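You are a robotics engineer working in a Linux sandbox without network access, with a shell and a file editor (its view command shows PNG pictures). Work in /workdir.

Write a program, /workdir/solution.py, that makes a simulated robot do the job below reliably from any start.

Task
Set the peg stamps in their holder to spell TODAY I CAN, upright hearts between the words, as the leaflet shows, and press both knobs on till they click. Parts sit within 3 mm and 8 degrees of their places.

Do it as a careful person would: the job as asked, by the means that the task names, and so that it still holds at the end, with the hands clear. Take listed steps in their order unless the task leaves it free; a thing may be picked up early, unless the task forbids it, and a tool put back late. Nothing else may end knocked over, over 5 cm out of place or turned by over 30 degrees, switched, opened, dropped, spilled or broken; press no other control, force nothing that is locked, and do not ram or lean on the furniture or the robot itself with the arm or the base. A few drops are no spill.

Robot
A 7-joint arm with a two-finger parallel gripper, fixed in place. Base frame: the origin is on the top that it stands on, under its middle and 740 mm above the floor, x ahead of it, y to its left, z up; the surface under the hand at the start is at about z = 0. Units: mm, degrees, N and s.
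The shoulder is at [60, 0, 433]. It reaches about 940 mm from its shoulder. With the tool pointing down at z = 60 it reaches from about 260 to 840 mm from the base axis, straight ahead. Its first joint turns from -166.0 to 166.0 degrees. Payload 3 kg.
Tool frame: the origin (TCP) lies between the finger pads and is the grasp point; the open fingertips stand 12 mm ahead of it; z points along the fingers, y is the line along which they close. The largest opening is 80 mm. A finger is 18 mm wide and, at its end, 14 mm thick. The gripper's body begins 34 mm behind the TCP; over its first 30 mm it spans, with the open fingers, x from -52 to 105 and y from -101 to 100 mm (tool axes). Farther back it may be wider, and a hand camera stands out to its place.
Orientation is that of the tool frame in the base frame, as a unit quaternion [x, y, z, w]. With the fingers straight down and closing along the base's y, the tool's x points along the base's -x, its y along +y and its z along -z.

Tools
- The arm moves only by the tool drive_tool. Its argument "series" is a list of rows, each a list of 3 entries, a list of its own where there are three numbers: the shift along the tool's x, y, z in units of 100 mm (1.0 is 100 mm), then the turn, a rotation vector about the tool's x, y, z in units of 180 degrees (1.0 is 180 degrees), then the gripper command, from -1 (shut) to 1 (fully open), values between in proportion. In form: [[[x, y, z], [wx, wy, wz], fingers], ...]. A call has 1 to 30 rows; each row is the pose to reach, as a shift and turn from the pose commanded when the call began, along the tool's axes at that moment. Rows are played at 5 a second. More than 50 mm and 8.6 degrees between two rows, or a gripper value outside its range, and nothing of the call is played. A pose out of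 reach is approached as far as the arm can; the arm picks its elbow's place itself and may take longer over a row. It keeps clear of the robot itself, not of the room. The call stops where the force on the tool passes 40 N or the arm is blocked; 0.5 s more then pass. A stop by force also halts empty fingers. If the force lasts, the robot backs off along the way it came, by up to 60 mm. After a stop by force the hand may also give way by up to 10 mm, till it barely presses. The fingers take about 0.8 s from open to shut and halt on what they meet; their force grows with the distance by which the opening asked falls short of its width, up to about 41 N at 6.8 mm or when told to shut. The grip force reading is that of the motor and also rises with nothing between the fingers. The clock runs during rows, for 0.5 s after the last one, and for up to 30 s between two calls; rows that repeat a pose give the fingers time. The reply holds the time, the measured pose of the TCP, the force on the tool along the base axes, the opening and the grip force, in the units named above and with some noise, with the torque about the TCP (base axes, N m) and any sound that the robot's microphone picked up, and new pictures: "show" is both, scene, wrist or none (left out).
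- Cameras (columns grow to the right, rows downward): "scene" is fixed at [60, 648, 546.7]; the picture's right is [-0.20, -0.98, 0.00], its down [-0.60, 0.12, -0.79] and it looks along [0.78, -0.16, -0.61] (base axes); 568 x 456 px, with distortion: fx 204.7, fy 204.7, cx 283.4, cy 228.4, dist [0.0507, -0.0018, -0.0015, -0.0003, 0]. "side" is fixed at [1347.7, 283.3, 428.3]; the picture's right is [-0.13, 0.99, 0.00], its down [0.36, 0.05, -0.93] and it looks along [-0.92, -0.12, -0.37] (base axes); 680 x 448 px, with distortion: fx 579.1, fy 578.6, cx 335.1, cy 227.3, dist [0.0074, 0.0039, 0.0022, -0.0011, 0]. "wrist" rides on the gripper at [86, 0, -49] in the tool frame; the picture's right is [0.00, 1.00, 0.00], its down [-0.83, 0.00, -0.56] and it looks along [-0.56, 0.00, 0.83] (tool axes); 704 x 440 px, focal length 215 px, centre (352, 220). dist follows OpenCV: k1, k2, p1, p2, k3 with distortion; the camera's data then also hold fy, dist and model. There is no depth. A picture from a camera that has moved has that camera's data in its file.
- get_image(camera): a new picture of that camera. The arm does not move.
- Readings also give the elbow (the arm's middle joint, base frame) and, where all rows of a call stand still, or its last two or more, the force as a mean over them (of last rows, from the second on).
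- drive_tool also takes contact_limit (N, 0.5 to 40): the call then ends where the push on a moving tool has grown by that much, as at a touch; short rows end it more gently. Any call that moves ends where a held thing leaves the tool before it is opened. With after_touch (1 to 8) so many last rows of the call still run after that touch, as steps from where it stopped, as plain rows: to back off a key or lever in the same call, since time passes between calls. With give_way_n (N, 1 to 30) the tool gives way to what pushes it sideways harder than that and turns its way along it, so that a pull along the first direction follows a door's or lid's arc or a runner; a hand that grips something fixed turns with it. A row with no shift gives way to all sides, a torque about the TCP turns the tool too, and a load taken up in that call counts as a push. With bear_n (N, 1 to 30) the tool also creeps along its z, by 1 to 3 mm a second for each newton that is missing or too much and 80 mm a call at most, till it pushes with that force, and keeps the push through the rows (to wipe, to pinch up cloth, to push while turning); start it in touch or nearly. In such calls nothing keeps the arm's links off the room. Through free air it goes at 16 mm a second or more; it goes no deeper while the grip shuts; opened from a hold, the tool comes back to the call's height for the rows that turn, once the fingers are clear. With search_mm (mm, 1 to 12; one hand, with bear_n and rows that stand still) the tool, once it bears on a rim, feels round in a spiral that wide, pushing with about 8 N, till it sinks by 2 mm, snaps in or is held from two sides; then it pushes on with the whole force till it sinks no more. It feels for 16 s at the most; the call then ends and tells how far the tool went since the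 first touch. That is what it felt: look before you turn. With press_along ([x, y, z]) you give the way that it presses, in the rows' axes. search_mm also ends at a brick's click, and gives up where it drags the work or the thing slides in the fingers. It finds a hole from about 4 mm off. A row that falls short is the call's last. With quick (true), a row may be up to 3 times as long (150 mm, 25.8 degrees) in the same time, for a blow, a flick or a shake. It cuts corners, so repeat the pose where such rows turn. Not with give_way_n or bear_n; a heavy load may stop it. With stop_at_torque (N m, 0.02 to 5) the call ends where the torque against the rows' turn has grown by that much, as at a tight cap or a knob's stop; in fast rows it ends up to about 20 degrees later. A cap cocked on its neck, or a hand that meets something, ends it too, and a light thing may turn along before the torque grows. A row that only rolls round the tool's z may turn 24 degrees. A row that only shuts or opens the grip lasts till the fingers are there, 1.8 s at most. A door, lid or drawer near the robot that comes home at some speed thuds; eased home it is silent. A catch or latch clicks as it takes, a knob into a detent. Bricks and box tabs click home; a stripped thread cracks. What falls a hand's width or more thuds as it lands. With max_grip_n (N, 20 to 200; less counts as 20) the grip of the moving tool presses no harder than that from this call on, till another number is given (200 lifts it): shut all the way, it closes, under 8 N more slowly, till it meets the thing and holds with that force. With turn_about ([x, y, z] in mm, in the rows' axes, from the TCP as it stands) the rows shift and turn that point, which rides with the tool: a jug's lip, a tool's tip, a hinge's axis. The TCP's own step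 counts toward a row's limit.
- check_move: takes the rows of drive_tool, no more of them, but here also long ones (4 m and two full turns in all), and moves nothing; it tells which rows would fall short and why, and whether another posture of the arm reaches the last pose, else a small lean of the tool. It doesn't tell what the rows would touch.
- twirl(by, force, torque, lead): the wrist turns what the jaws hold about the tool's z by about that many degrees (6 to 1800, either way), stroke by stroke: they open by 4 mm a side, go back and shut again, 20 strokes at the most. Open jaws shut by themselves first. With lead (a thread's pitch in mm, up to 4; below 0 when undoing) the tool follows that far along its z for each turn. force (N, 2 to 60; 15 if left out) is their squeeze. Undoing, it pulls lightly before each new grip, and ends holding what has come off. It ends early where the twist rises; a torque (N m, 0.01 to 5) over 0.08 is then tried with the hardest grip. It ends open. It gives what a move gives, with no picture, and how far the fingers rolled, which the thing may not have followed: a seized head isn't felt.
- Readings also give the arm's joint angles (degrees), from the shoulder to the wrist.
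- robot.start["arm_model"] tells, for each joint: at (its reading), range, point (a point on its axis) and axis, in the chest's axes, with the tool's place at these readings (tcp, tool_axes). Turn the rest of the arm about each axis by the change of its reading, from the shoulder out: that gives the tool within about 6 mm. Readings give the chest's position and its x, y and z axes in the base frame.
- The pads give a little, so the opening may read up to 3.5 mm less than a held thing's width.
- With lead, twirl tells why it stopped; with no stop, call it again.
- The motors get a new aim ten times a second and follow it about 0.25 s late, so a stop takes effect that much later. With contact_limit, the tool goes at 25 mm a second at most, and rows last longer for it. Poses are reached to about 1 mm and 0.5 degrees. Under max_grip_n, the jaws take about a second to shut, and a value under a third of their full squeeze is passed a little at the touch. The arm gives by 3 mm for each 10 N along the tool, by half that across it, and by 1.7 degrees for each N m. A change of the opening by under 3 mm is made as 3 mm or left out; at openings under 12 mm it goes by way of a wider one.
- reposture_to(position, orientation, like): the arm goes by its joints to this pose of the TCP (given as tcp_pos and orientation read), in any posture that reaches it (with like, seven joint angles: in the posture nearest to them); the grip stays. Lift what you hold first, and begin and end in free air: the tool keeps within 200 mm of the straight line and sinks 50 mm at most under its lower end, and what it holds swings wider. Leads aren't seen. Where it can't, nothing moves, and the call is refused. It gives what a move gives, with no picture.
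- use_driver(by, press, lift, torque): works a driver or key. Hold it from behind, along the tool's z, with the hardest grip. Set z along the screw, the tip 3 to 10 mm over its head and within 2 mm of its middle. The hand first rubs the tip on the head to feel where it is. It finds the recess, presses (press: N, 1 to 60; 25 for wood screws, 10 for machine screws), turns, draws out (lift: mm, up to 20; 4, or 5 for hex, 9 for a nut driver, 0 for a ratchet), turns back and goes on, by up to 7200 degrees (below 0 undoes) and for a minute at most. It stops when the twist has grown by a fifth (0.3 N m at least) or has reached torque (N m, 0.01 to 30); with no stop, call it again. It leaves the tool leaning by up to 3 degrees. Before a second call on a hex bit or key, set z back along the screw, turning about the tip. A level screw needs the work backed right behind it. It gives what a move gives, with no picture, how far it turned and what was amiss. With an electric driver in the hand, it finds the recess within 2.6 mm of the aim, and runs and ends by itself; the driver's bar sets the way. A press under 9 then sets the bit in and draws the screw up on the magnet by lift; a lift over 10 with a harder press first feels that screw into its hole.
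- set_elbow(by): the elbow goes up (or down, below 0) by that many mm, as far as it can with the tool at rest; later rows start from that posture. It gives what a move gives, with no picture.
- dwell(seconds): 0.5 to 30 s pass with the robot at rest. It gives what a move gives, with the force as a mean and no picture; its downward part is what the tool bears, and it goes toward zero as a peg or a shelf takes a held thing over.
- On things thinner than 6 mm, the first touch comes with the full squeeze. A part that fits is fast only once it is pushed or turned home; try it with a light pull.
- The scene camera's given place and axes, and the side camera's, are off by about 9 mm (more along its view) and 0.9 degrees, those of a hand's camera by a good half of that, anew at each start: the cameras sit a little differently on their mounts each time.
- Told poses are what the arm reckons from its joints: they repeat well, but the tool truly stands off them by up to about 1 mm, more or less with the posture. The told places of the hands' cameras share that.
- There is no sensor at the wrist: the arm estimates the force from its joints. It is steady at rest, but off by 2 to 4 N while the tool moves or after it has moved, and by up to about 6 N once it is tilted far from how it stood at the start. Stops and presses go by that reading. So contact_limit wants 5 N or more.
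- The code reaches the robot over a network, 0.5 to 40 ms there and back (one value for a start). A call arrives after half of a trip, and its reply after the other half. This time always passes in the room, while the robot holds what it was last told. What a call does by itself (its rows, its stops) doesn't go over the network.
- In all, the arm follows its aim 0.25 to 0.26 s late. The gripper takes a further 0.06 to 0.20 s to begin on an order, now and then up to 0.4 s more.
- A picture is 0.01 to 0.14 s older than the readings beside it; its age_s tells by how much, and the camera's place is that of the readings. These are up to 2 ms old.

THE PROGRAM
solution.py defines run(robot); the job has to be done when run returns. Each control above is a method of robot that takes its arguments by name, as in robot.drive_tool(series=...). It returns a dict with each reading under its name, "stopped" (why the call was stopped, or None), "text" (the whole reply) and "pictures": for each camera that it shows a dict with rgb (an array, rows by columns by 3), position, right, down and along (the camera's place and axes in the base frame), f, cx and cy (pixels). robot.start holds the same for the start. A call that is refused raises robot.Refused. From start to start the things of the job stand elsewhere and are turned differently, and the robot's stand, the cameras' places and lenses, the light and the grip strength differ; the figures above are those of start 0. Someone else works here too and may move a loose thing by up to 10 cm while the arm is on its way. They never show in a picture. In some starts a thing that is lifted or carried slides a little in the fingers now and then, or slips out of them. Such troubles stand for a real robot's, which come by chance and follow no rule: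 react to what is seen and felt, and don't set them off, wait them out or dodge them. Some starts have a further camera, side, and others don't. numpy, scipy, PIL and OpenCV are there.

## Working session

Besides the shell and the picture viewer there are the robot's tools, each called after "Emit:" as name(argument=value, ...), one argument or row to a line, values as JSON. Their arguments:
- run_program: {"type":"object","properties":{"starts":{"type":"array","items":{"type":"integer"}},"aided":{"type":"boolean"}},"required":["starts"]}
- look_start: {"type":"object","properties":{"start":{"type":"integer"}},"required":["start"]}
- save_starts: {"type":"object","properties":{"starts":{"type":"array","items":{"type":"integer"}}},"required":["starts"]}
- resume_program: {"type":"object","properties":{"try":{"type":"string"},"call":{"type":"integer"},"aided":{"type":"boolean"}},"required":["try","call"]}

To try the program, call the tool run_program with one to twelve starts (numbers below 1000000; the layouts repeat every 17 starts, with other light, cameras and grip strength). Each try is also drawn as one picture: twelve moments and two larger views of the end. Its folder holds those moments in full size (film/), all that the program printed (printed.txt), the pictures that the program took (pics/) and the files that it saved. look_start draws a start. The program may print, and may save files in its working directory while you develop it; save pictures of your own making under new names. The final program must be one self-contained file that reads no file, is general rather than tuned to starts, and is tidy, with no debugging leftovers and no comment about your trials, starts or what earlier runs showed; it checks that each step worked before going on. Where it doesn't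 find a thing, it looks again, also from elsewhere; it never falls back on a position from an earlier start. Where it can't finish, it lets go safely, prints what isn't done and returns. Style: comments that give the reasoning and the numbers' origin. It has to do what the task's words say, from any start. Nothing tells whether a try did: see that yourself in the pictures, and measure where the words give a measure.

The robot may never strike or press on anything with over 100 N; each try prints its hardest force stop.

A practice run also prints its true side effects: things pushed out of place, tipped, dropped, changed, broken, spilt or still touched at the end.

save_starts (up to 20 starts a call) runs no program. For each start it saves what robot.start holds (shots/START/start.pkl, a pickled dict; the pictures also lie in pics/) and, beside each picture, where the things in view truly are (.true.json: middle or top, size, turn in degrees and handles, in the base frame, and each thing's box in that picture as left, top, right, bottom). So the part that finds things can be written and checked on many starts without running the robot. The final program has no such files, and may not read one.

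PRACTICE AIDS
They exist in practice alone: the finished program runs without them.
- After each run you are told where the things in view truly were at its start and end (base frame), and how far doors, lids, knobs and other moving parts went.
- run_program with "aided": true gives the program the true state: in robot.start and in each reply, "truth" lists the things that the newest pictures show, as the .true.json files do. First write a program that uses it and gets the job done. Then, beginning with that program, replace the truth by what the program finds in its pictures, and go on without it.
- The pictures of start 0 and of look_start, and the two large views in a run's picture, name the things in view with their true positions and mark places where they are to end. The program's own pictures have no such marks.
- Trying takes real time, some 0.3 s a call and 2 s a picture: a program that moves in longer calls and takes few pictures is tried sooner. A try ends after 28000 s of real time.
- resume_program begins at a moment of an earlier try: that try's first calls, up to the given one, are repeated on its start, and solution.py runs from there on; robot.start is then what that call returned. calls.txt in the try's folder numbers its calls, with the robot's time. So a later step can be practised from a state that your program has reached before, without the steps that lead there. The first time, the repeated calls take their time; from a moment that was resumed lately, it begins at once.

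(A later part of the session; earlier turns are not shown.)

```bash
cd /workdir && cat src/40_arm.py src/50_scene.py
```

```text
# ---------------------------------------------------------------- the arm

SHORT = "the arm fell short"


class Kinematics:
    """The arm's joints as robot.start tells them, to choose postures with the elbow upright."""

    def __init__(self, start):
        model, chest = start["arm_model"], np.array(start["chest position"])
        self.zero, self.limits = np.array(model["at"]), np.array(model["range"])
        self.points, self.tcp = np.array(model["point"]) + chest, np.array(model["tcp"]) + chest
        self.axes = np.array(model["axis"]) / np.linalg.norm(model["axis"], axis=1)[:, None]
        self.tool_axes = np.array(model["tool_axes"]).T
        self.shoulder = self.points[1]

    def forward(self, joints):
        """The TCP, the tool's axes, and a point on each joint's axis with that axis."""
        rotation, shift, points, axes = np.eye(3), np.zeros(3), [], []
        for point, axis, angle in zip(self.points, self.axes, np.radians(joints - self.zero)):
            points.append(rotation @ point + shift)
            axes.append(rotation @ axis)
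            step = turn(axis * angle)
            shift, rotation = shift + rotation @ (point - step @ point), rotation @ step
        return rotation @ self.tcp + shift, rotation @ self.tool_axes, np.array(points), np.array(axes)

    def bearing(self, point):
        return angle_of(point - self.shoulder)

    def roll(self, pose):
        """Joint 7 at this pose with the elbow upright, within the turn that is centred on its range."""
        middle = self.limits[6].mean()
        return middle + wrap(self.bearing(pose.at) + 180 - pose.yaw - middle)

    def posture(self, pose):
        """Joint angles for a pose, with joints 3 and 5 as near to zero as can be; None if out of reach."""
        low, high = self.limits[:, 0] + 1, self.limits[:, 1] - 1
        low[3] = 34  # the elbow is straight at 27 degrees, where the arm cannot move outward
        # Near its end stops joint 7 leaves its turning to the elbow, which then swings far out.
        low[6], high[6] = low[6] + 7, high[6] - 7
        if not low[6] < self.roll(pose) < high[6]:
            return None
        joints = np.array([self.bearing(pose.at), 40, 0, 110, 0, 30, self.roll(pose)])
        pull, goal = 1e-4 * np.array([0, 0, 1, 0, 0.5, 0, 0]), pose.axes
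        for _ in range(40):
            tcp, tool_axes, points, axes = self.forward(joints)
            error = np.r_[(pose.at - tcp) / 300, turn_vector(goal @ tool_axes.T)]
            jacobian = np.r_[np.cross(axes, tcp - points).T / 300, axes.T]
            step = np.degrees(np.linalg.solve(jacobian.T @ jacobian + np.diag(pull + 2e-4),
                                              jacobian.T @ error - pull * np.radians(joints)))
            before, joints = joints, np.clip(joints + step * min(1, 25 / (abs(step).max() + 1e-9)), low, high)
            if abs(joints - before).max() < 0.1:
                break
        return joints if np.linalg.norm(error) * 300 < 0.7 and self.upright(joints) else None

    def upright(self, joints, most=100):
        """Whether the elbow keeps to the plane through shoulder and wrist and stays ahead of the shoulder.

        Nothing keeps the arm's links off the room, and a wall can be within 200 mm of the shoulder.
        """
        points = self.forward(joints)[2]
        ahead, aside, _ = (points[3] - self.shoulder) @ about_z(self.bearing(points[4]))
        return ahead > 20 and abs(aside) < most


class Arm:
    """Moves the tool to poses in the base frame and keeps the newest reading."""

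    def __init__(self, robot):
        self.robot, self.reading = robot, robot.start
        self.kinematics = Kinematics(robot.start)
        self.pose = self.measured  # the commanded pose, which rows are counted from
        self.opening = 80.0

    @property
    def measured(self):
        axes = Rotation.from_quat(self.reading["orientation"]).as_matrix()
        return ToolPose(self.reading["tcp_pos"], angle_of(axes[:, 1]) + 90,
                        np.degrees(np.arctan2(axes[2, 0], -axes[2, 2])))

    @property
    def gap(self):
        return self.reading["finger_gap"]

    @property
    def joints(self):
        return np.array(self.reading["joint angles"])

    def path(self, start, goal, step=40.0):
        """Poses along a straight line, turning the way round that keeps joint 7 within its range."""
        kin = self.kinematics
        yaw = wrap(kin.bearing(goal.at) - kin.bearing(start.at)) - (kin.roll(goal) - kin.roll(start))
        if abs(wrap(goal.yaw - start.yaw)) < 10:
            yaw = wrap(goal.yaw - start.yaw)
        tilt = goal.tilt - start.tilt
        count = int(max(1, np.ceil(np.linalg.norm(goal.at - start.at) / step), np.ceil(np.hypot(yaw, tilt) / 8)))
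        return [ToolPose(start.at + t * (goal.at - start.at), start.yaw + t * yaw, start.tilt + t * tilt)
                for t in np.arange(1, count + 1) / count]

    def rows(self, poses):
        axes = self.pose.axes
        return [[(self.pose.to_local(pose.at) / 100).tolist(), (turn_vector(axes.T @ pose.axes) / np.pi).tolist(),
                 self.opening / 40 - 1] for pose in poses]

    def drive(self, poses, **options):
        """One call through the poses; returns why it did not get to the last one, if it did not."""
        self.reading = self.robot.drive_tool(series=self.rows(poses), **options)
        astray = np.linalg.norm(self.measured.at - poses[-1].at) > 3  # poses are reached to about 1 mm
        self.pose = self.measured if self.reading["stopped"] or astray else poses[-1]
        return self.reading["stopped"] or (SHORT if astray else None)

    def move(self, goal, step=40.0, **options):
        """Go straight to a pose, in stretches between which the elbow is set upright again."""
        poses, retries = self.path(self.pose, goal, step), 1
        while poses:
            count = max(1, sum(abs(p.yaw - poses[0].yaw) + abs(p.tilt - poses[0].tilt) < 70 for p in poses[:24]))
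            stretch, poses = poses[:count], poses[count:]
            stopped = self.drive(stretch if poses else stretch + stretch[-1:], **options)
            if stopped == SHORT and retries:
                poses, retries = self.path(self.pose, goal, step), retries - 1
            elif stopped:
                return stopped
            if poses and not options:
                self.straighten()
        return None

    def straighten(self):
        """The arm lets its elbow drift while the tool turns; bring it back with the tool in place.

        The joints go there in steps of 20 degrees at most, over which the tool strays by a few mm only.
        """
        joints, wanted = self.joints, self.kinematics.posture(self.pose)
        cramped = abs(joints[6] - self.kinematics.limits[6]).min() < 40
        if wanted is None or abs(wanted - joints)[[0, 2, 6] if cramped else [0, 2]].max() < 14:
            return
        for like in np.linspace(joints, wanted, int(abs(wanted - joints).max() / 20) + 2)[1:]:
            try:
                self.reading = self.robot.reposture_to(
                    position=self.pose.at.tolist(), like=like.tolist(),
                    orientation=Rotation.from_matrix(self.pose.axes).as_quat().tolist())
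            except self.robot.Refused:
                return
            if self.reading["stopped"]:
                self.pose = self.measured
                return

    def grip(self, opening, **options):
        self.opening = opening
        return self.drive([self.pose], **options)

    def allows(self, poses):
        """Whether the robot itself says that it can go through these poses without meeting its own body."""
        way = []
        for goal in poses:
            way += self.path(way[-1] if way else self.pose, goal, 150)
        way = way[::-1][::len(way) // 30 + 1][::-1]
        try:
            return "would fall short" not in self.robot.check_move(series=self.rows(way))
        except self.robot.Refused:
            return False


# ---------------------------------------------------------------- what stands where

# The places in the leaflet's order: what belongs there, and where its top is in the holder's frame.
Place = namedtuple("Place", "name x z")
PLACES = [Place(glyph, hole_x(i), HEAD_HEIGHT) for i, glyph in enumerate(PHRASE)] \
    + [Place("knob", side * PIN_X, PART_HEIGHT) for side in (-1, 1)]
SPARES = ("B", "E", "R")


def hand_points(gap):
    """Points on the hand's lower surfaces in tool axes, no more than 10 mm apart."""
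    inner, outer = gap / 2, gap / 2 + FINGER_THICKNESS
    across = np.linspace(-FINGER_WIDTH / 2, FINGER_WIDTH / 2, 3)
    finger = np.r_[lattice(across, np.linspace(inner, outer, 3), [TIP, 2]),
                   lattice(across, [outer + 2], [-8]), lattice(across, [outer + 8], [-20])]
    body = lattice(np.linspace(-30, 30, 7), np.linspace(-101, 101, 21), [BODY])
    # The body's full span in x comes from two narrow boxes: the camera, and one on the other side.
    boxes = np.r_[lattice([-52, -42], np.linspace(-18, 18, 5), [-43, -84]),
                  lattice(np.linspace(65, 105, 5), np.linspace(-18, 18, 5), [-38, -75])]
    flanks = lattice([-32, 0, 32], np.linspace(-101, 101, 11), [-65, -100])
    return np.r_[finger, finger * [1, -1, 1], body, boxes, flanks]


class Scene:
    """The program's map of the board."""

    def __init__(self):
        self.board = None
        self.leaflet_sides = (1, -1)  # till the leaflet has been seen, it may be behind either edge
        self.holder = None  # the middle of its top, with x the way that the phrase reads
        self.loose = []
        self.filled = set()

    def pose_in(self, place):
        return Pose(self.holder.to_base([place.x, 0, place.z]), self.holder.yaw)

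    def seated(self):
        return [Part("knob" if place.name == "knob" else "stamp", self.pose_in(place)) for place in self.filled]

    def open_places(self):
        return [place for place in PLACES if place not in self.filled]

    def empty_holes(self):
        return [i for i in range(len(PHRASE)) if PLACES[i] not in self.filled]

    def solids(self):
        return [solid for part in self.loose + self.seated() for solid in part.solids()]

    def bar(self):
        return self.holder.to_base(lattice([-0.5, 0.5], [-0.5, 0.5], [0, -1]) * [*BAR_SIZE, BAR_TOP - BOARD_TOP])

    def sits_in(self, part, place):
        """Whether a stamp that was seen is the right one and within the 3 mm and 8 degrees allowed."""
        off = wrap(part.letter_yaw - self.holder.yaw, 180 if place.name in HALF_TURN else 360)
        return part.name == place.name and apart(part.pose.at, self.pose_in(place).at) < 3 and abs(off) < 8

    def update(self, view):
        """Bring the map up to date with the standing parts that a picture shows; returns those."""
        stamps = find_stamps(view, self.board)
        hidden = stamps + self.seated() + [part for part in self.loose if not part.standing]
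        knobs = find_knobs(view, self.board, [self.bar()] + [solid for part in hidden for solid in part.solids()])
        shown = []
        for seen in stamps + knobs:
            if any(apart(part.pose.at, seen.pose.at) < 10 for part in self.seated()):
                continue
            known = min(self.loose, key=lambda part: apart(part.pose.at, seen.pose.at), default=None)
            if known and known.standing and known.kind == seen.kind and apart(known.pose.at, seen.pose.at) < 8:
                known.learn(seen, trust=seen.sharpness > min(known.sharpness, 1.0))
            else:
                known = seen
                self.loose = [part for part in self.loose if apart(part.middle, seen.middle) > 18] + [seen]
            shown.append(known)
        # A part is gone only if bare board shows where it stood; glare alone may hide a label.
        self.loose = [part for part in self.loose if part in shown or not part.is_gone(view)]
        for place, part in product(self.open_places(), shown):
            if part.kind == "stamp" and part.sharpness > 0.7 and part in self.loose and self.sits_in(part, place):
                self.filled.add(place)
                self.loose.remove(part)
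        return shown

    def strays(self, views):
        """Spots where the pictures show something that is not on the map, the plainest first."""
        found = [stray for view in views for stray in find_strays(view, self.board, self.bar(), self.solids())]
        spots = []
        for _, spot in sorted(found, key=lambda stray: -stray[0]):
            if all(apart(spot, other) > 15 for other in spots):
                spots.append(spot)
        return spots

    def complete(self):
        return len(self.loose) + len(self.filled) >= len(PLACES) + len(SPARES)

    def leaflet_distance(self, points):
        """The leaflet leans back at 60 degrees; its foot is taken to be at the board's very edge."""
        local = self.board.to_local(points)
        return np.min([(BOARD_SIZE[1] / 2 - side * local[:, 1]) * 0.866 + local[:, 2] * 0.5
                       for side in self.leaflet_sides], axis=0)

    def clearance(self, points, ignore=None, below=80):
        """The least distance of the points from anything known; only those below a height can meet a part."""
        (x0, x1), (y0, y1), top = STAND
        gaps = [points[:, 2] - BOARD_TOP, self.leaflet_distance(points),
                box_distance(points, (x0, y0, 0), (x1, y1, top)) - 4]  # the plate is known to 4 mm
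        low = points[points[:, 2] < below]
        if len(low) and self.holder is not None:
            half = np.array([BAR_SIZE[0] / 2, BAR_SIZE[1] / 2, 0])
            local = self.holder.to_local(low)
            gaps.append(box_distance(local, -half - [0, 0, BAR_TOP], half))
            gaps += [box_distance(local - [x, 0, 0], (-PIN / 2, -PIN / 2, 0), (PIN / 2, PIN / 2, PIN_HEIGHT))
                     for x in (PIN_X, -PIN_X)]
            gaps += [part.distance(low) for part in self.loose + self.seated() if part is not ignore]
        return min(gap.min() for gap in gaps)


class Hold(namedtuple("Hold", "kind at lean quarters")):
    """How a part sits between the pads.

    at is the middle of its top in tool axes, lean the tool's tilt at which it stands upright, and
    quarters the number of quarter turns from the tool's yaw to the way that its letter reads.
    """

    @classmethod
    def of(cls, part, tool):
        facing = 1 if abs(wrap(part.pose.yaw - tool.yaw)) < 135 else -1
        return cls(part.kind, tool.to_local(part.pose.at) * [1, 0, 1], tool.tilt + facing * part.pose.tilt,
                   round((part.letter_yaw - tool.yaw) / 90))

    def part_at(self, tool):
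        return Part(self.kind, Pose(tool.to_base(self.at), tool.yaw, self.lean - tool.tilt))

    def tool_for(self, pose):
        aim = ToolPose([0, 0, 0], pose.yaw, self.lean - pose.tilt)
        return aim.moved(pose.at - aim.to_base(self.at))

    def rest(self):
        """The best way to put the part down: its final tilt (upright if possible) and its tilt when let go.

        Near the board the tool can tilt from -26 to 56 degrees. A part that is let go within 12 degrees
        of a resting face settles on it, since it tips over only from about 25 degrees on.
        """
        for final in (0, 90, -90, 180, -180):
            tool_tilt = np.clip(wrap(self.lean - final), -26, 56)
            if abs(wrap(self.lean - tool_tilt - final)) <= 12:
                return final, wrap(self.lean - tool_tilt)
```

```bash
cd /workdir && sed -n 1,270p src/60_job.py
```

```text
# ---------------------------------------------------------------- getting about and looking

CARRY = 80.0  # TCP height for travel: a held part's foot then passes 14 mm over the other parts


class Surveyor:
    """Moves the hand safely over the board and keeps the map up to date."""

    def __init__(self, robot):
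        self.robot, self.arm, self.scene = robot, Arm(robot), Scene()
        self.mount, self.gains, self.calibrated = np.zeros(6), np.ones(3), False
        self.hold = None

    def look(self):
        view = View(self.robot.get_image(camera="wrist")["pictures"]["wrist"], self.mount, self.gains)
        view.hide_hand(self.arm.measured, self.arm.gap, 2 if self.calibrated else 20)
        if self.hold:
            view.clear = view.without(self.hold.part_at(self.arm.measured).solids(), 6)
        return view

    def reachable(self, pose):
        """Whether the arm gets there with its elbow upright and its wrist (75 mm in radius) off everything."""
        joints = self.arm.kinematics.posture(pose)
        if joints is None:
            return False
        wrist = np.r_[self.arm.kinematics.forward(joints)[2][4:], [pose.to_base([0, 0, -207])]]
        return self.scene.clearance(wrist, below=140) > 75

    def room(self, pose, gap, ignore=None):
        return self.scene.clearance(pose.to_base(hand_points(gap)), ignore)

    def passable(self, pose):
        """Whether the hand, with what it holds, keeps 6 mm from everything at this pose."""
        load = self.hold.part_at(pose).solids() if self.hold else []
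        hand = pose.to_base(hand_points(max(self.arm.gap, self.arm.opening)))
        return self.scene.clearance(np.concatenate([hand] + load)) > 6

    def route(self, goal):
        """Waypoints to a pose above the parts: straight if that is free, else higher or round about."""
        start = self.arm.pose
        routes = [[goal]]
        for z in np.array([0, 30]) + max(CARRY, start.at[2], goal.at[2]):
            up, over = start.at_height(z), goal.at_height(z)
            routes.append([up, over, goal])
            for at in ((start.at + goal.at) / 2, self.scene.board.at):
                before, after = (ToolPose([at[0], at[1], z], pose.yaw, 0) for pose in (start, goal))
                routes += [[up, after, over, goal], [up, before, after, over, goal]]
        for waypoints in routes:
            poses = [p for a, b in zip([start] + waypoints, waypoints) for p in self.arm.path(a, b, 15)]
            away = [p for p in poses if min(apart(p.at, start.at), apart(p.at, goal.at)) > 1 or p.at[2] > CARRY + 5]
            if all(map(self.passable, away)) and all(map(self.reachable, away[3::4] + waypoints[1:] + [goal])):
                return waypoints
        return None

    def go(self, goal, **options):
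        stopped = self.arm.move(goal, **options)
        self.check_grip()
        if stopped:
            raise Trouble(stopped)

    def check_grip(self):
        """The pads give by up to 3.5 mm; a smaller opening means that the part has left them."""
        if self.hold and self.arm.gap < (STEM if self.hold.kind == "knob" else PEG) - 4:
            self.hold = None
            raise Lost("the part has slipped out of the fingers", self.arm.measured.at)

    def rise(self):
        if self.arm.pose.at[2] < CARRY - 1:
            self.go(self.arm.pose.at_height(max(CARRY, self.arm.pose.at[2] + 30)))

    def travel(self, goal):
        waypoints = self.route(goal)
        if waypoints is None:
            raise Trouble("there is no free way")
        for pose in waypoints:
            if not np.allclose([*pose.at, pose.yaw, pose.tilt], [*self.arm.pose.at, *self.arm.pose[1:]], atol=0.5):
                self.go(pose)
        self.arm.straighten()

    def look_at(self, target, azimuth, slant, distance, tilt=0.0):
        """A picture of a point from about this direction (slant from the vertical) and distance, or None."""
        options = product((0, 20, -20, 40, -40), (0, 25, -25, 50, -50), (0, 15, -15, 30), (1, 1.25))
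        for aside, swing, lean, farther in sorted(
                options, key=lambda o: abs(o[0]) + 0.6 * abs(o[1]) + abs(o[2] - tilt) + 100 * o[3]):
            ray = np.sin(np.radians(slant)) * heading(azimuth + aside) + [0, 0, np.cos(np.radians(slant))]
            aim = ToolPose([0, 0, 0], azimuth + aside + swing, lean)
            pose = aim.moved(target + farther * distance * ray - aim.to_base(CAMERA))
            x, y, z = pose.to_local(target) - CAMERA
            # The picture reaches from 10 degrees behind the camera's foot to the fingertips at 50 degrees.
            in_sight = -5 < np.degrees(np.arctan2(-x, z)) < 46 and abs(y) < 0.7 * np.hypot(x, z)
            if in_sight and pose.at[2] > CARRY - 10 and self.passable(pose) and self.reachable(pose) \
                    and self.route(pose):
                self.travel(pose)
                return self.look()
        return None

    def find_the_board(self):
        """Get above the board with its pose known, sweeping round if the first pictures miss it."""
        pictures = self.robot.start["pictures"]
        views = [View(pictures["scene"]), View(pictures["wrist"])]
        views[1].hide_hand(self.arm.measured, self.arm.gap, 20)
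        board, share = find_board(views)
        height = self.arm.pose.at[2]
        for bearing in (0, 35, -35):
            if share > 0.7:
                break
            self.arm.move(ToolPose(self.arm.kinematics.shoulder * [1, 1, 0] + 480 * heading(bearing)
                                   + [0, 0, max(height, 320)], bearing + 180))
            views.append(self.look())
            board, share = find_board(views)
        if share < 0.4:
            raise Trouble("the board is not to be seen")
        self.scene.board = board
        # Across first and down after that, since the hand may start above the leaflet.
        middle = ToolPose([board.at[0], board.at[1], height], self.arm.pose.yaw)
        self.go(middle)
        self.go(middle.at_height(190))
        self.arm.straighten()
        across = [self.look_at(board.at, board.yaw + side, 20, 230) for side in (90, -90)]
        views = views[1:] + [view for view in across if view]
        self.scene.board = facing_reader(find_board(views)[0], views)
        self.scene.leaflet_sides = (1,)
        self.gains = white_balance(views, self.scene.board)

    def holder_in(self, view, anywhere=False):
        """The holder's pose in a picture, or None; it is looked for where it was unless told otherwise."""
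        scene = self.scene
        guess = scene.holder
        if anywhere:
            found = search_holder(view, scene.board, scene.empty_holes())
            reading = (guess or scene.board).yaw  # the bar is the same from both ends
            guess = Pose(found.at, reading + wrap(found.yaw - reading, 180))
        solids = [solid + guess.at - scene.holder.at for part in scene.seated() for solid in part.solids()]
        pose, share = fit_holder(view, guess, scene.empty_holes(), solids, 0.01 if self.calibrated else 5)
        dbg("holder", pose, round(share, 2))
        return pose if share > 0.7 else None

    def find_the_holder(self):
        """Find the holder anywhere on the board, from above its middle or from elsewhere."""
        board = self.scene.board
        for x, side in product((0, 100, -100), (90, -90)):
            view = self.look_at(board.to_base([x, 20, 0]), board.yaw + side, 15, 210)
            holder = view and self.holder_in(view, anywhere=True)
            if holder:
                self.scene.holder = holder.at_height(BAR_TOP)
                return view
        raise Trouble("the holder is not to be seen")

    def calibrate_camera(self):
        """The mounting is good only if it explains all pictures, which it cannot if the holder was moved."""
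        self.find_the_holder()
        holder, views, fits = self.scene.holder, [], []
        for side, tilt in ((90, 0), (180, 0), (-90, 0), (0, 30)):
            view = self.look_at(holder.at, holder.yaw + side, 25, 160, tilt)
            fit = view and self.holder_in(view, anywhere=True)
            if fit:
                views.append(view)
                fits.append(fit)
        if len(views) >= 3:
            mount, holder, shares = calibrate(views, fits)
            dbg("cal", mount, holder, np.round(shares, 2))
            if min(shares) > 0.7:
                self.mount, self.scene.holder, self.calibrated = mount, holder, True
                return
        raise Trouble("the pictures of the holder do not agree")

    def look_around(self, spot):
        """Look at a spot from three sides, and map what stands or lies near it."""
        scene, yaw = self.scene, self.arm.pose.yaw
        scene.loose = [part for part in scene.loose if apart(part.middle, spot) > 20]
        self.arm.opening = 80
        views = [view for side in (0, 65, -65) for view in [self.look_at(spot, yaw + side, 28, 150)] if view]
        shown = [scene.update(view) for view in views]
        # From one side a fallen knob may look as if it stood.
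        scene.loose = [part for part in scene.loose if part.kind == "stamp" or apart(part.middle, spot) > 90
                       or not part.standing or sum(part in parts for parts in shown) >= min(2, len(views))]
        for stray in scene.strays(views) + [spot]:
            if scene.complete():
                break
            if apart(stray, spot) < 110 and all(apart(stray, part.middle) > 15 for part in scene.loose):
                part = fit_fallen(views, [view.without(scene.solids()) for view in views], stray)
                if part and all(np.linalg.norm(part.middle - other.middle) > 18 for other in scene.loose + scene.seated()):
                    scene.loose.append(part)
        dbg("around", [(p.name, p.middle.round().tolist(), round(p.letter_yaw), round(p.pose.tilt)) for p in scene.loose if apart(p.middle, spot) < 110], len(scene.loose) + len(scene.filled))

    def take_stock(self):
        """Map everything anew, with more looks from other sides for as long as parts are missing."""
        scene, board = self.scene, self.scene.board
        self.arm.opening = 80
        views = [self.find_the_holder()]
        scene.loose, scene.filled = [], {place for place in scene.filled if place.name == "knob"}
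        scene.update(views[0])
        out = 1 if board.axes[:, 0] @ board.at > 0 else -1
        stations = [(0, -40, -90), (290 * out, -20, 90 + 90 * out), (-290 * out, -20, 90 - 90 * out)]
        stations += [(x, -20, -90) for x in (-290, -100, 100, 290)] + [(x, -20, 90) for x in (290, 100, -100, -290)]
        examined = []
        for number, (x, y, side) in enumerate(stations, 1):
            view = self.look_at(board.to_base([x, y, 0]), board.yaw + side, 22, 185)
            if view:
                scene.update(view)
                views.append(view)
            for spot in scene.strays(views)[:4] if number in (3, 7, 11) else []:
                if not scene.complete() and all(apart(spot, other) > 30 for other in examined):
                    examined.append(spot)
                    self.look_around(spot)
            if number >= 3 and scene.complete():
                break
        dbg("stock", [(p.name, p.pose.at.round().tolist(), round(p.letter_yaw)) for p in scene.loose], [p.name for p in PLACES if p in scene.filled])


# ---------------------------------------------------------------- the job

Grasp = namedtuple("Grasp", "turn tilt")  # the tool's yaw is that of the part's pose plus turn


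def width_of(kind):
    return KNOB if kind == "knob" else HEAD


def grasp_pose(part, grasp):
    """The pads on the middle of the head, with the fingertips above what the part sits or will sit on."""
    aim = ToolPose([0, 0, 0], part.pose.yaw + grasp.turn, grasp.tilt)
    # A fallen part is taken nearer to the tips, which have to clear the board both before and after.
    tool = aim.moved(part.pose.to_base([0, 0, -HEAD_HEIGHT / 2]) - aim.to_base([0, 0, 4 if part.standing else 7]))
    tips = tool.to_base(lattice([-FINGER_WIDTH / 2, FINGER_WIDTH / 2], [0], [TIP]))[:, 2].min()
    if part.standing:
        floor = part.pose.at[2] - HEAD_HEIGHT + (1.5 if part.kind == "stamp" else 0)
    else:
        floor = max(np.concatenate(part.solids())[:, 2].min(), BOARD_TOP) + 3.5
    return tool.moved([0, 0, max(0, floor - tips)])


def opening_for(part, grasp):
    """6 mm of play on either side, four times the error in a part's measured place."""
    skew = np.radians(abs(wrap(grasp.turn, 90))) if part.kind == "stamp" else 0
    return width_of(part.kind) * (np.cos(skew) + np.sin(skew)) + 12


class Job(Surveyor):
    # ---- planning

    def can_stoop(self, tool, gap, least, ignore=None):
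        """Whether the hand can go straight down to a pose from travelling height."""
        return all(self.room(tool.at_height(z), gap, ignore) > least for z in np.linspace(tool.at[2], CARRY, 5)) \
            and self.reachable(tool) and self.reachable(tool.at_height(CARRY))

    def wrist_travel(self, pose):
        return abs(self.arm.kinematics.roll(pose) - self.arm.kinematics.roll(self.arm.pose))

    def seat_pose(self, hold, place):
        """A tool pose that puts the held part in its place, with room to open the fingers; or None."""
        pose = self.scene.pose_in(place)
        if hold.kind == "knob":
            turns = (0, 180, 30, -30, 150, -150)
        elif hold.quarters % 2:  # the fingers would be where the neighbours are
            turns = ()
        else:
            turns = (0, 180) if place.name in HALF_TURN else (-90 * hold.quarters,)
        tools = [hold.tool_for(Pose(pose.at, pose.yaw + angle)) for angle in turns]
        tools.sort(key=lambda tool: self.wrist_travel(tool) + 10 * abs(wrap(tool.yaw - pose.yaw, 180)))
        return next((tool for tool in tools if self.can_stoop(tool, width_of(hold.kind) + 8, 0.5)), None)

    def grasps(self, part, place):
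        """Feasible grasps, the best first, each with whether the part can go straight to its place from it.

        A stamp that is taken askew is turned square by the closing pads; it is set aside first.
        """
        if part.kind == "knob" and part.pose.tilt % 180 == 0:
            turns = range(0, 360, 15)
        else:
```

```bash
cd /workdir && sed -n 271,530p src/60_job.py
```

```text
            turns = [q + skew for q in range(0, 360, 180 if part.pose.tilt % 180 else 90) for skew in (0, 12, -12, 24, -24)]
        tilts = (0, 10, -10, 20, -20, 30, 40) if part.standing else (-26, -22, -15, 0, 15, 30, 45, 52)

        def cost(grasp):
            tool = grasp_pose(part, grasp)
            final, tilt = Hold.of(part, tool).rest()
            askew = abs(wrap(grasp.turn, 90)) if part.kind == "stamp" or part.pose.tilt % 180 else 0
            return 2 * abs(final) + 2 * abs(wrap(tilt - final)) + abs(grasp.tilt) + 1.5 * askew + self.wrist_travel(tool) / 50

        options = sorted((Grasp(*option) for option in product(turns, tilts)), key=cost)
        square = [g for g in options if abs(g.tilt) <= 20 and (part.kind == "knob" or g.turn % 90 == 0)]
        for direct, grasp in [(True, g) for g in square if part.standing] + [(False, g) for g in options]:
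            tool = grasp_pose(part, grasp)
            if self.can_stoop(tool, opening_for(part, grasp), 3, part) \
                    and (not direct or self.seat_pose(Hold.of(part, tool), place)):
                yield grasp, direct

    def free_spots(self):
        """Clear spots on the board, where the hand can later come straight down; near and roomy ones first."""
        scene, shoulder = self.scene, self.arm.kinematics.shoulder
        spots = scene.board.to_base(raster(BOARD_SIZE[0] / 2 - 40, BOARD_SIZE[1] / 2 - 35, 20)).reshape(-1, 3)
        others = np.array([part.middle for part in scene.loose + scene.seated()] + [[0, 0, 0]])
        half = np.array(BAR_SIZE) / 2
        free = np.minimum(np.linalg.norm((spots[:, None] - others)[..., :2], axis=2).min(1) - KNOB / 2,
                          box_distance(scene.holder.to_local(spots)[:, :2], -half, half))
        cost = [apart(spot, self.arm.pose.at) - 8 * min(room, 65) for spot, room in zip(spots, free)]
        return [spots[i] for i in np.argsort(cost) if free[i] > 30 and 360 < apart(spots[i], shoulder) < 660]

    # ---- taking hold

    def confirm(self, part):
        """Look at a part from just above and correct its pose, for someone may have moved it."""
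        view = self.look()
        spot = part.middle
        shown = self.scene.update(view)
        if part.standing and part in shown:
            return
        if not part.standing and part in self.scene.loose:
            others = [solid for other in self.scene.loose if other is not part for solid in other.solids()]
            pose, share = fit_outline([view], [view.without(others)], part.kind, part.pose, spread=(2, 2, 4))
            dbg("confirm", pose, round(share, 2))
            if share > 0.45:
                part.pose = pose
                return
        if not any(apart(other.middle, spot) < 18 for other in shown) and not (part not in self.scene.loose and self.scene.complete()):
            raise Lost(f"the {part.name} is not where it was", spot)

    def approach(self, part, place):
        """Hover above a part. Returns a grasp and whether it is direct, or None if the look changed the plan."""
        arm, believed = self.arm, (part.name, part.letter_yaw)
        for grasp, direct in islice(self.grasps(part, place), 12):
            hover = grasp_pose(part, grasp).at_height(CARRY)
            arm.opening = opening_for(part, grasp)
            dbg("pick", part.name, grasp, direct)
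            if not self.route(hover):
                continue
            self.travel(hover)
            self.confirm(part)
            if part not in self.scene.loose or part.name != believed[0] or abs(part.letter_yaw - believed[1]) > 45:
                return None
            tool = grasp_pose(part, grasp)
            if self.can_stoop(tool, arm.opening, 2, part) and arm.allows([tool.at_height(CARRY), tool]):
                return grasp, direct
        raise Trouble(f"there is no way to take hold of the {part.name}")

    def take(self, part, grasp):
        arm, tool = self.arm, grasp_pose(part, grasp)
        self.go(tool.at_height(max(tool.at[2] + 24, CARRY - 24)))
        if arm.move(tool, step=5, contact_limit=8):
            raise Lost("the hand met something", part.middle)
        arm.grip(0)
        if not -4 < arm.gap - width_of(part.kind) < 2:  # the pads give by up to 3.5 mm
            arm.grip(opening_for(part, grasp))
            raise Lost("the fingers did not close on the head", part.middle)
        self.scene.loose.remove(part)
        self.hold, self.carried = Hold.of(part, arm.measured), part
        # The picture has a bias of its own, so this first sight only serves to tell later changes.
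        self.sighted = self.sight(self.look()) or self.hold
        if np.linalg.norm(self.sighted.at - self.hold.at) > 3.5 or abs(self.sighted.lean - self.hold.lean) > 5:
            self.hold = self.sighted
        self.go(tool.at_height(CARRY + max(0, tool.at[2] - PART_TOP)))

    def sight(self, view):
        """The hold as a picture shows it, or None if it does not show it plainly."""
        tool = self.arm.measured
        pose, share = fit_held(view, self.hold.kind, self.hold.part_at(tool).pose)
        dbg("held", tool.to_local(pose.at) - self.hold.at, round(tool.tilt + pose.tilt - self.hold.lean, 1), round(share, 2))
        if share > 0.7:
            return self.hold._replace(at=tool.to_local(pose.at) * [1, 0, 1], lean=tool.tilt + pose.tilt)

    def follow_slide(self, view):
        """Correct the hold if the part has slid in the fingers; returns whether it has."""
        now = self.sight(view)
        if now is None:
            return False
        shift, tip = now.at - self.sighted.at, now.lean - self.sighted.lean
        # Light alone changes the fit by up to 1.2 mm along the line of sight and by 2 degrees.
        if np.linalg.norm(shift) < 1.5 and abs(tip) < 3:
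            return False
        self.hold = self.hold._replace(at=self.hold.at + shift, lean=self.hold.lean + tip * (abs(tip) >= 3))
        self.sighted = now
        return True

    # ---- setting down

    def lower(self, tool, above, beyond):
        """Go down toward a pose, the last stretch by feel; returns how far above it the tool ends."""
        self.go(tool.moved([0, 0, above]))
        self.arm.move(tool.moved([0, 0, -beyond]), step=2, contact_limit=6)
        self.check_grip()
        return self.arm.measured.at[2] - tool.at[2]

    def release(self, play):
        self.arm.grip(width_of(self.hold.kind) + play)
        self.hold = None
        self.rise()

    def set_aside(self):
        """Put the held part on a free spot, as upright as the hold allows, to be taken again from there."""
        arm, part = self.arm, self.carried
        for _ in range(3):
            hold = self.hold
            final, tilt = hold.rest()
            for spot in self.free_spots()[:60]:
                poses = [resting(hold.kind, spot, arm.kinematics.bearing(spot) + angle, tilt) for angle in range(0, 360, 30)]
                tools = sorted(map(hold.tool_for, poses), key=self.wrist_travel)
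                tool = next((t for t in tools if self.can_stoop(t, width_of(hold.kind) + 12, 1.5)
                             and self.route(t.at_height(CARRY))), None)
                if tool:
                    break
            else:
                raise Trouble("there is no free spot")
            self.travel(tool.at_height(CARRY))
            view = self.look()
            self.scene.update(view)
            if not self.follow_slide(view) and self.can_stoop(tool, width_of(hold.kind) + 12, 1.5):
                break
        if self.lower(tool, 14, 5) > 10:
            raise Trouble("something is in the way")
        self.release(12)
        pose = resting(hold.kind, hold.part_at(tool).middle, tool.yaw, final)
        if part.standing:
            part.pose = Pose(pose.at, tool.yaw + 90 * round((part.pose.yaw - part.letter_yaw) / 90 + hold.quarters))
        else:
            part = Part(hold.kind, pose, sharpness=0.1 * (final == 0))
        self.scene.loose.append(part)

    def seat(self, place):
        """Carry the held part to its place and set it in."""
        arm, scene = self.arm, self.scene
        for _ in range(4):
            tool = self.seat_pose(self.hold, place)
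            if tool is None:
                return self.set_aside()
            self.travel(tool.at_height(tool.at[2] + 45))
            view = self.look()
            self.follow_slide(view)
            holder = self.holder_in(view)
            if holder is None:
                self.find_the_holder()
                continue
            scene.holder = holder
            tool = self.seat_pose(self.hold, place)
            if tool and apart(tool.at, arm.pose.at) < 6:
                break
        else:
            raise Trouble("the holder does not stay put")
        depth = PIN_HEIGHT if place.name == "knob" else PART_HEIGHT - HEAD_HEIGHT
        short = self.lower(tool, depth + 8, 4)
        dbg("seat", place, "short", round(short, 1), (arm.measured.at - tool.at))
        if short > depth + 7:
            raise Trouble("something is in the way")
        if short > depth / 2:  # it stands on the rim
            arm.drive([arm.pose] * 6, bear_n=10, search_mm=4, press_along=(-arm.pose.axes[2]).tolist())
            self.check_grip()
            short = arm.measured.at[2] - tool.at[2]
            dbg("searched", round(short, 1), (arm.measured.at - tool.at))
        if short > depth / 2:
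            raise Trouble("the part does not go in")
        if place.name == "knob":
            self.press_home()
        self.release(8)
        view = self.look()
        if place.name == "knob":
            scene.filled.add(place)
        else:
            seen = fit_label(view, scene.pose_in(place))
            dbg("seated", seen and (seen.name, seen.pose.at - scene.pose_in(place).at, seen.letter_yaw - scene.holder.yaw))
            if not (seen and scene.sits_in(seen, place)):
                raise Lost("the stamp is not seen in its place", scene.pose_in(place).at)
            scene.filled.add(place)

    def press_home(self):
        """Push harder and harder till the knob clicks. The arm gives by 3 mm for each 10 N."""
        for force in (18, 26, 34):
            if "heard" in self.arm.reading:
                return
            self.arm.move(self.arm.pose.moved([0, 0, -4 - 0.3 * force]), step=1.5, contact_limit=force)
        if "heard" not in self.arm.reading:
            raise Trouble("the knob does not click")

    # ---- the whole of it

    def part_for(self, place):
        """The nearest part that belongs in a place; failing that, one that cannot be read as it lies."""
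        goal = self.scene.pose_in(place).at
        for name in (place.name, "knob" if place.name == "knob" else "stamp"):
            parts = [part for part in self.scene.loose if part.name == name]
            if parts:
                return min(parts, key=lambda part: apart(part.middle, goal) - 1000 * part.standing)
        raise Trouble(f"no {place.name} is on the map")

    def fill(self, place):
        for _ in range(12):
            try:
                part = self.part_for(place)
                plan = self.approach(part, place)
                if plan:
                    grasp, direct = plan
                    self.take(part, grasp)
                    self.seat(place) if direct else self.set_aside()
            except Lost as lost:
                print(f"Looking again: {lost}.")
                dbg("LOST", lost)
                self.rise()
                self.look_around(lost.spot)
            if place in self.scene.filled:
                return
        raise Trouble(f"the {place.name} does not get to its place")

    def clear_hand(self):
        """Get the hand up and empty."""
        self.rise()
        if self.hold:
            self.set_aside()

    def work(self):
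        self.find_the_board()
        for _ in range(8):
            try:
                self.clear_hand()
                if not self.calibrated:
                    self.calibrate_camera()
                self.take_stock()
                if not self.scene.open_places():
                    break
                for place in PLACES:
                    if place not in self.scene.filled:
                        self.fill(place)
            except Trouble as trouble:
                print(f"Taking stock again: {trouble}.")
                dbg("TROUBLE", trouble)
        print("open:", [p.name for p in self.scene.open_places()])


def run(robot):
    Job(robot).work()
```

```bash
cd /workdir && ls runs/ && ls runs/009_start2 | head -50 && grep -v '^  mv\|^  pic\|^  straight' runs/009_start2/log.txt | cut -c1-220
```

```text
002_start1
003_start1
004_start9
005_start9
006_start16
006_start3
006_start5
006_start9
007_start5
008_start2
008_start5
009_start2
009_start5
calls.txt
film
film.png
log.txt
pics
printed.txt
solution.py
v000.pkl
v001.pkl
v002.pkl
v003.pkl
v004.pkl
v005.pkl
v006.pkl
v007.pkl
v008.pkl
v009.pkl
v010.pkl
v011.pkl
v012.pkl
v013.pkl
v014.pkl
v015.pkl
v016.pkl
v017.pkl
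v018.pkl
v019.pkl
v020.pkl
v021.pkl
v022.pkl
v023.pkl
v024.pkl
v025.pkl
v026.pkl
v027.pkl
v028.pkl
v029.pkl
v030.pkl
v031.pkl
v032.pkl
v033.pkl
v034.pkl
v035.pkl
v036.pkl
v037.pkl
v038.pkl
v039.pkl
v040.pkl
v041.pkl
v042.pkl
holder Pose(at=array([540.99, 133.04,  20.26]), yaw=178.077992106321, tilt=0.0) 1.0
holder Pose(at=array([540.99, 132.79,  20.27]), yaw=178.09513743032798, tilt=0.0) 0.97
holder Pose(at=array([534.77, 132.41,  19.59]), yaw=178.14752846750207, tilt=0.0) 0.98
holder Pose(at=array([535.76, 126.06,  20.12]), yaw=177.94334293304382, tilt=0.0) 0.93
holder Pose(at=array([541.11, 126.51,  19.32]), yaw=178.0360277826814, tilt=0.0) 0.99
cal [ 3.96 -2.23 -3.54 -0.14 -0.4  -0.06] Pose(at=array([538.41, 129.46,  22.  ]), yaw=177.98361300292078, tilt=0.0) [1.   0.97 1.   0.99]
holder Pose(at=array([538.37, 129.58,  22.  ]), yaw=177.99303479009367, tilt=0.0) 1.0
knob? [482.81 256.98  37.  ] 1.0 0.6
knob? [569.26 264.07  37.  ] 1.0 0.6
knob? [768.06 105.97  37.  ] 0.29 0.9
knob? [599.07 309.39  37.  ] 0.24 0.5
knob? [375.76 258.53  37.  ] 0.28 0.6
knob? [456.93 309.38  37.  ] 0.25 0.5
knob? [630.45 309.76  37.  ] 0.21 0.5
knob? [763.05 168.83  37.  ] 0.22 0.7
knob? [482.7 256.4  37. ] 0.91 1.7
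knob? [569.33 263.28  37.  ] 1.0 1.6
knob? [553.13  39.47  37.  ] 0.2 0.5
knob? [608.1  325.82  37.  ] 0.02 1.9
knob? [586.82  15.61  37.  ] 0.2 0.4
knob? [784.49 311.23  37.  ] 0.1 1.5
knob? [919.5  194.75  37.  ] 0.05 0.7
knob? [219.   197.47  37.  ] 0.5 1.0
knob? [154.8  216.26  37.  ] 0.14 0.6
knob? [295.03  25.01  37.  ] 0.06 1.4
knob? [230.81  27.76  37.  ] 0.15 0.9
knob? [219.57 197.54  37.  ] 0.34 1.6
knob? [158.65 215.04  37.  ] 0.1 0.8
knob? [239.6   34.44  37.  ] 0.08 1.3
knob? [151.2  236.15  37.  ] 0.08 1.1
knob? [218.18  52.93  37.  ] 0.15 0.9
knob? [204.69  21.43  37.  ] 0.16 0.7
knob? [173.09  22.3   37.  ] 0.2 0.6
knob? [397.28 307.92  37.  ] 0.37 0.5
knob? [144.07 212.22  37.  ] 0.18 1.1
knob? [182.81 307.89  37.  ] 0.16 0.6
knob? [227.65 308.28  37.  ] 0.29 0.6
knob? [307.69 307.6   37.  ] 0.32 0.6
knob? [379.89 290.78  37.  ] 0.28 0.6
knob? [348.71 262.43  37.  ] 0.33 0.7
around [('R', [218.0, 126.0, 21.0], 178, 0), ('E', [292.0, 264.0, 21.0], 185, 0), ('T', [291.0, 193.0, 21.0], 178, 0), ('N', [288.0, 124.0, 21.0], 174, 0), ('A', [222.0, 266.0, 21.0], 172, 0), ('I', [221.0, 196.0, 21.0],
knob? [736.35   8.55  37.  ] 0.27 0.5
knob? [898.1   14.22  37.  ] 0.19 0.5
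knob? [934.25 204.13  37.  ] 0.07 1.3
knob? [483.16 256.49  37.  ] 0.97 1.4
knob? [569.02 263.46  37.  ] 0.89 1.7
knob? [580.14  33.49  37.  ] 0.17 0.5
knob? [557.09  35.43  37.  ] 0.2 0.5
knob? [709.03  28.55  37.  ] 0.18 0.5
knob? [839.95 243.02  37.  ] 0.38 1.3
knob? [614.46  26.01  37.  ] 0.11 0.5
knob? [671.7   10.75  37.  ] 0.22 0.5
knob? [569.3 263.4  37. ] 0.97 1.2
knob? [483.1  256.46  37.  ] 1.0 1.6
knob? [687.6  262.64  37.  ] 0.15 0.8
knob? [535.15  25.62  37.  ] 0.11 0.5
knob? [551.95 329.55  37.  ] 0.1 1.8
knob? [557.19  34.95  37.  ] 0.15 0.5
knob? [483.2  256.66  37.  ] 1.0 0.8
knob? [146.3  237.53  37.  ] 0.02 1.7
knob? [273.34  40.67  37.  ] 0.18 0.5
knob? [293.44  38.88  37.  ] 0.22 0.5
knob? [350.2   34.69  37.  ] 0.15 0.5
knob? [366.96 334.48  37.  ] 0.02 1.7
stock [('knob', [483.0, 256.0, 37.0], 5), ('knob', [569.0, 263.0, 37.0], -5), ('D', [715.0, 262.0, 37.0], 265), ('Y', [793.0, 245.0, 37.0], 178), ('C', [790.0, 175.0, 37.0], 448), ('*', [860.0, 173.0, 37.0], 359), ('O', 
pick T Grasp(turn=0, tilt=0) True
knob? [363.96 320.52  37.  ] 0.06 0.6
knob? [311.14 315.74  37.  ] 0.1 0.9
knob? [339.92  30.11  37.  ] 0.11 0.7
knob? [294.44  34.81  37.  ] 0.14 0.9
  true held letter t stamp [0.2  0.41 0.5 ] yaw 0 tilt 0 exp 0
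held [-1.07  0.09  0.33] 1.3 0.93
  true held letter t stamp [ 0.25 -0.19  0.1 ] yaw 0 tilt 0 exp 0
held [-0.96 -0.02  0.69] -0.2 1.0
holder Pose(at=array([538.33, 129.24,  22.  ]), yaw=177.96556542579282, tilt=0.0) 1.0
seat Place(name='T', x=-125.0, z=16.0) short 0.2 [0.16 0.09 0.2 ]
seated ('T', array([0.62, 0.36, 0.  ]), np.float64(-0.3216557074305513))
pick O Grasp(turn=0, tilt=0) True
knob? [714.63 243.13  37.  ] 0.22 1.6
knob? [845.71 227.65  37.  ] 0.18 0.7
knob? [688.13 133.74  37.  ] 0.1 2.9
knob? [706.45 131.3   37.  ] 0.16 2.5
knob? [705.83 113.    37.  ] 0.27 2.6
knob? [689.06 110.77  37.  ] 0.09 3.0
knob? [758.16 293.02  37.  ] 0.06 1.0
  true held letter o stamp [1.24 0.26 0.5 ] yaw 0 tilt 0 exp 0
held [ 0.32 -0.02  0.04] -0.2 0.91
  true held letter o stamp [ 1.51 -0.55  0.59] yaw 0 tilt 0 exp 0
held [-0.29  0.01  0.26] -1.0 0.89
holder Pose(at=array([538.2 , 129.15,  22.  ]), yaw=177.98419085789834, tilt=0.0) 0.97
seat Place(name='O', x=-100.0, z=16.0) short 0.2 [ 0.5  -0.63  0.2 ]
seated ('O', array([ 0.37, -0.32,  0.  ]), np.float64(0.14699291113763024))
pick D Grasp(turn=90, tilt=0) True
knob? [569.19 263.28  37.  ] 0.97 1.1
knob? [810.08 319.14  37.  ] 0.06 0.7
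knob? [839.67 171.85  37.  ] 0.21 1.7
  true held letter d stamp [ 0.33 -0.81  0.5 ] yaw 0 tilt 0 exp 0
held [-0.78 -0.09  0.01] -0.7 0.91
  true held letter d stamp [0.74 0.41 0.4 ] yaw 0 tilt 0 exp 0
held [-0.88  0.09  0.23] -1.2 0.9
holder Pose(at=array([538.29, 129.76,  22.  ]), yaw=177.82063996033781, tilt=0.0) 1.0
seat Place(name='D', x=-75.0, z=16.0) short -0.4 [-0.08  0.17 -0.4 ]
seated ('D', array([0.27, 0.43, 0.  ]), np.float64(-0.4987369930116188))
pick A Grasp(turn=0, tilt=-10) True
knob? [712.58 126.52  37.  ] 0.24 1.6
knob? [872.14 178.16  37.  ] 0.13 0.6
  true held letter a stamp [ 1.   -0.61  0.5 ] yaw 0 tilt 0 exp 0
held [ 0.12 -0.07 -0.62] -0.3 0.95
  true held letter a stamp [1.39 0.41 0.8 ] yaw 0 tilt 0 exp 0
held [-0.22  0.12 -0.07] -0.6 0.88
holder Pose(at=array([538.21, 129.63,  22.  ]), yaw=178.03518476444097, tilt=0.0) 0.95
seat Place(name='A', x=-50.0, z=16.0) short -0.1 [ 0.63 -0.46 -0.1 ]
seated ('A', array([ 0.51, -0.29,  0.  ]), np.float64(-0.2882610449689764))
pick Y Grasp(turn=0, tilt=0) True
knob? [704.66 124.67  37.  ] 0.25 1.9
knob? [691.96 142.37  37.  ] 0.22 2.2
knob? [873.03 159.26  37.  ] 0.16 0.6
  true held letter y stamp [0.8  0.11 0.5 ] yaw -1 tilt 1 exp 0
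held [-0.84  0.25  0.16] -1.4 0.94
  true held letter y stamp [1.12 0.12 0.9 ] yaw 0 tilt 1 exp 0
held [-0.57  0.02 -0.03] -1.6 0.99
holder Pose(at=array([538.36, 129.46,  22.  ]), yaw=177.99109272641053, tilt=0.0) 1.0
seat Place(name='Y', x=-25.0, z=16.0) short -0.3 [ 0.26  0.29 -0.3 ]
seated ('Y', array([0.38, 0.44, 0.  ]), np.float64(-0.2867524962765913))
pick * Grasp(turn=0, tilt=0) True
knob? [483.35 256.68  37.  ] 1.0 0.8
knob? [196.99 339.8   37.  ] 0.16 1.1
knob? [396.17 318.13  37.  ] 0.25 0.8
  true held heart stamp [-0.04 -0.35  0.5 ] yaw -1 tilt 0 exp 0
held [-0.7  -0.33  0.31] 0.3 0.93
  true held heart stamp [-0.56  0.59 -0.8 ] yaw 0 tilt 0 exp 0
held [-0.48 -0.1   1.33] -0.9 0.93
holder Pose(at=array([538.81, 129.1 ,  22.  ]), yaw=177.98957294082675, tilt=0.0) 0.98
seat Place(name='*', x=0.0, z=16.0) short 14.4 [ 0.42 -0.31 14.4 ]
searched 0.4 [-1.68 -2.11  0.4 ]
seated None
LOST the stamp is not seen in its place
knob? [569.01 262.91  37.  ] 0.97 1.2
knob? [482.88 255.9   37.  ] 1.0 0.7
knob? [618.78   6.5   37.  ] 0.05 2.0
knob? [591.9  306.09  37.  ] 0.06 1.3
knob? [582.83  10.58  37.  ] 0.06 1.6
knob? [700.75  16.23  37.  ] 0.17 0.6
knob? [550.09  28.4   37.  ] 0.11 0.7
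knob? [627.69  14.32  37.  ] 0.19 0.6
knob? [482.92 256.79  37.  ] 1.0 0.5
knob? [456.88 299.25  37.  ] 0.16 0.4
knob? [515.68 292.75  37.  ] 0.14 0.5
knob? [542.28 292.24  37.  ] 0.21 0.5
knob? [634.35 285.1   37.  ] 0.24 0.6
around [] 16
pick I Grasp(turn=180, tilt=0) True
knob? [280.01  42.91  37.  ] 0.06 1.4
knob? [164.83 216.43  37.  ] 0.02 0.8
  true held letter i stamp [-0.64  0.31  0.5 ] yaw 0 tilt 0 exp 0
held [-1.28 -0.37  0.91] -0.7 0.88
  true held letter i stamp [-0.81  0.09 -0.4 ] yaw 0 tilt 0 exp 0
held [-1.07 -0.21  1.27] -1.1 0.91
holder Pose(at=array([538.52, 127.88,  22.  ]), yaw=178.34206863404782, tilt=0.0) 1.0
seat Place(name='I', x=25.0, z=16.0) short 0.3 [ 0.22 -0.32  0.3 ]
seated None
LOST the stamp is not seen in its place
knob? [569.16 263.26  37.  ] 0.92 1.4
knob? [482.9  256.22  37.  ] 1.0 0.9
knob? [598.03  -9.69  37.  ] 0.05 2.0
knob? [560.19   6.93  37.  ] 0.11 1.5
knob? [677.37  16.5   37.  ] 0.18 0.6
knob? [597.78  19.12  37.  ] 0.15 0.6
knob? [552.39  23.63  37.  ] 0.25 0.7
knob? [482.98 256.79  37.  ] 1.0 0.6
knob? [526.39 292.68  37.  ] 0.21 0.5
knob? [434.55 292.85  37.  ] 0.25 0.4
knob? [607.81 291.93  37.  ] 0.3 0.5
knob? [500.66 293.65  37.  ] 0.2 0.5
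knob? [659.64 292.47  37.  ] 0.24 0.6
around [] 16
pick * Grasp(turn=180, tilt=20) True
knob? [753.     8.14  37.  ] 0.1 1.0
  true held heart stamp [-1.22 -0.08  0.5 ] yaw 1 tilt 0 exp 0
```

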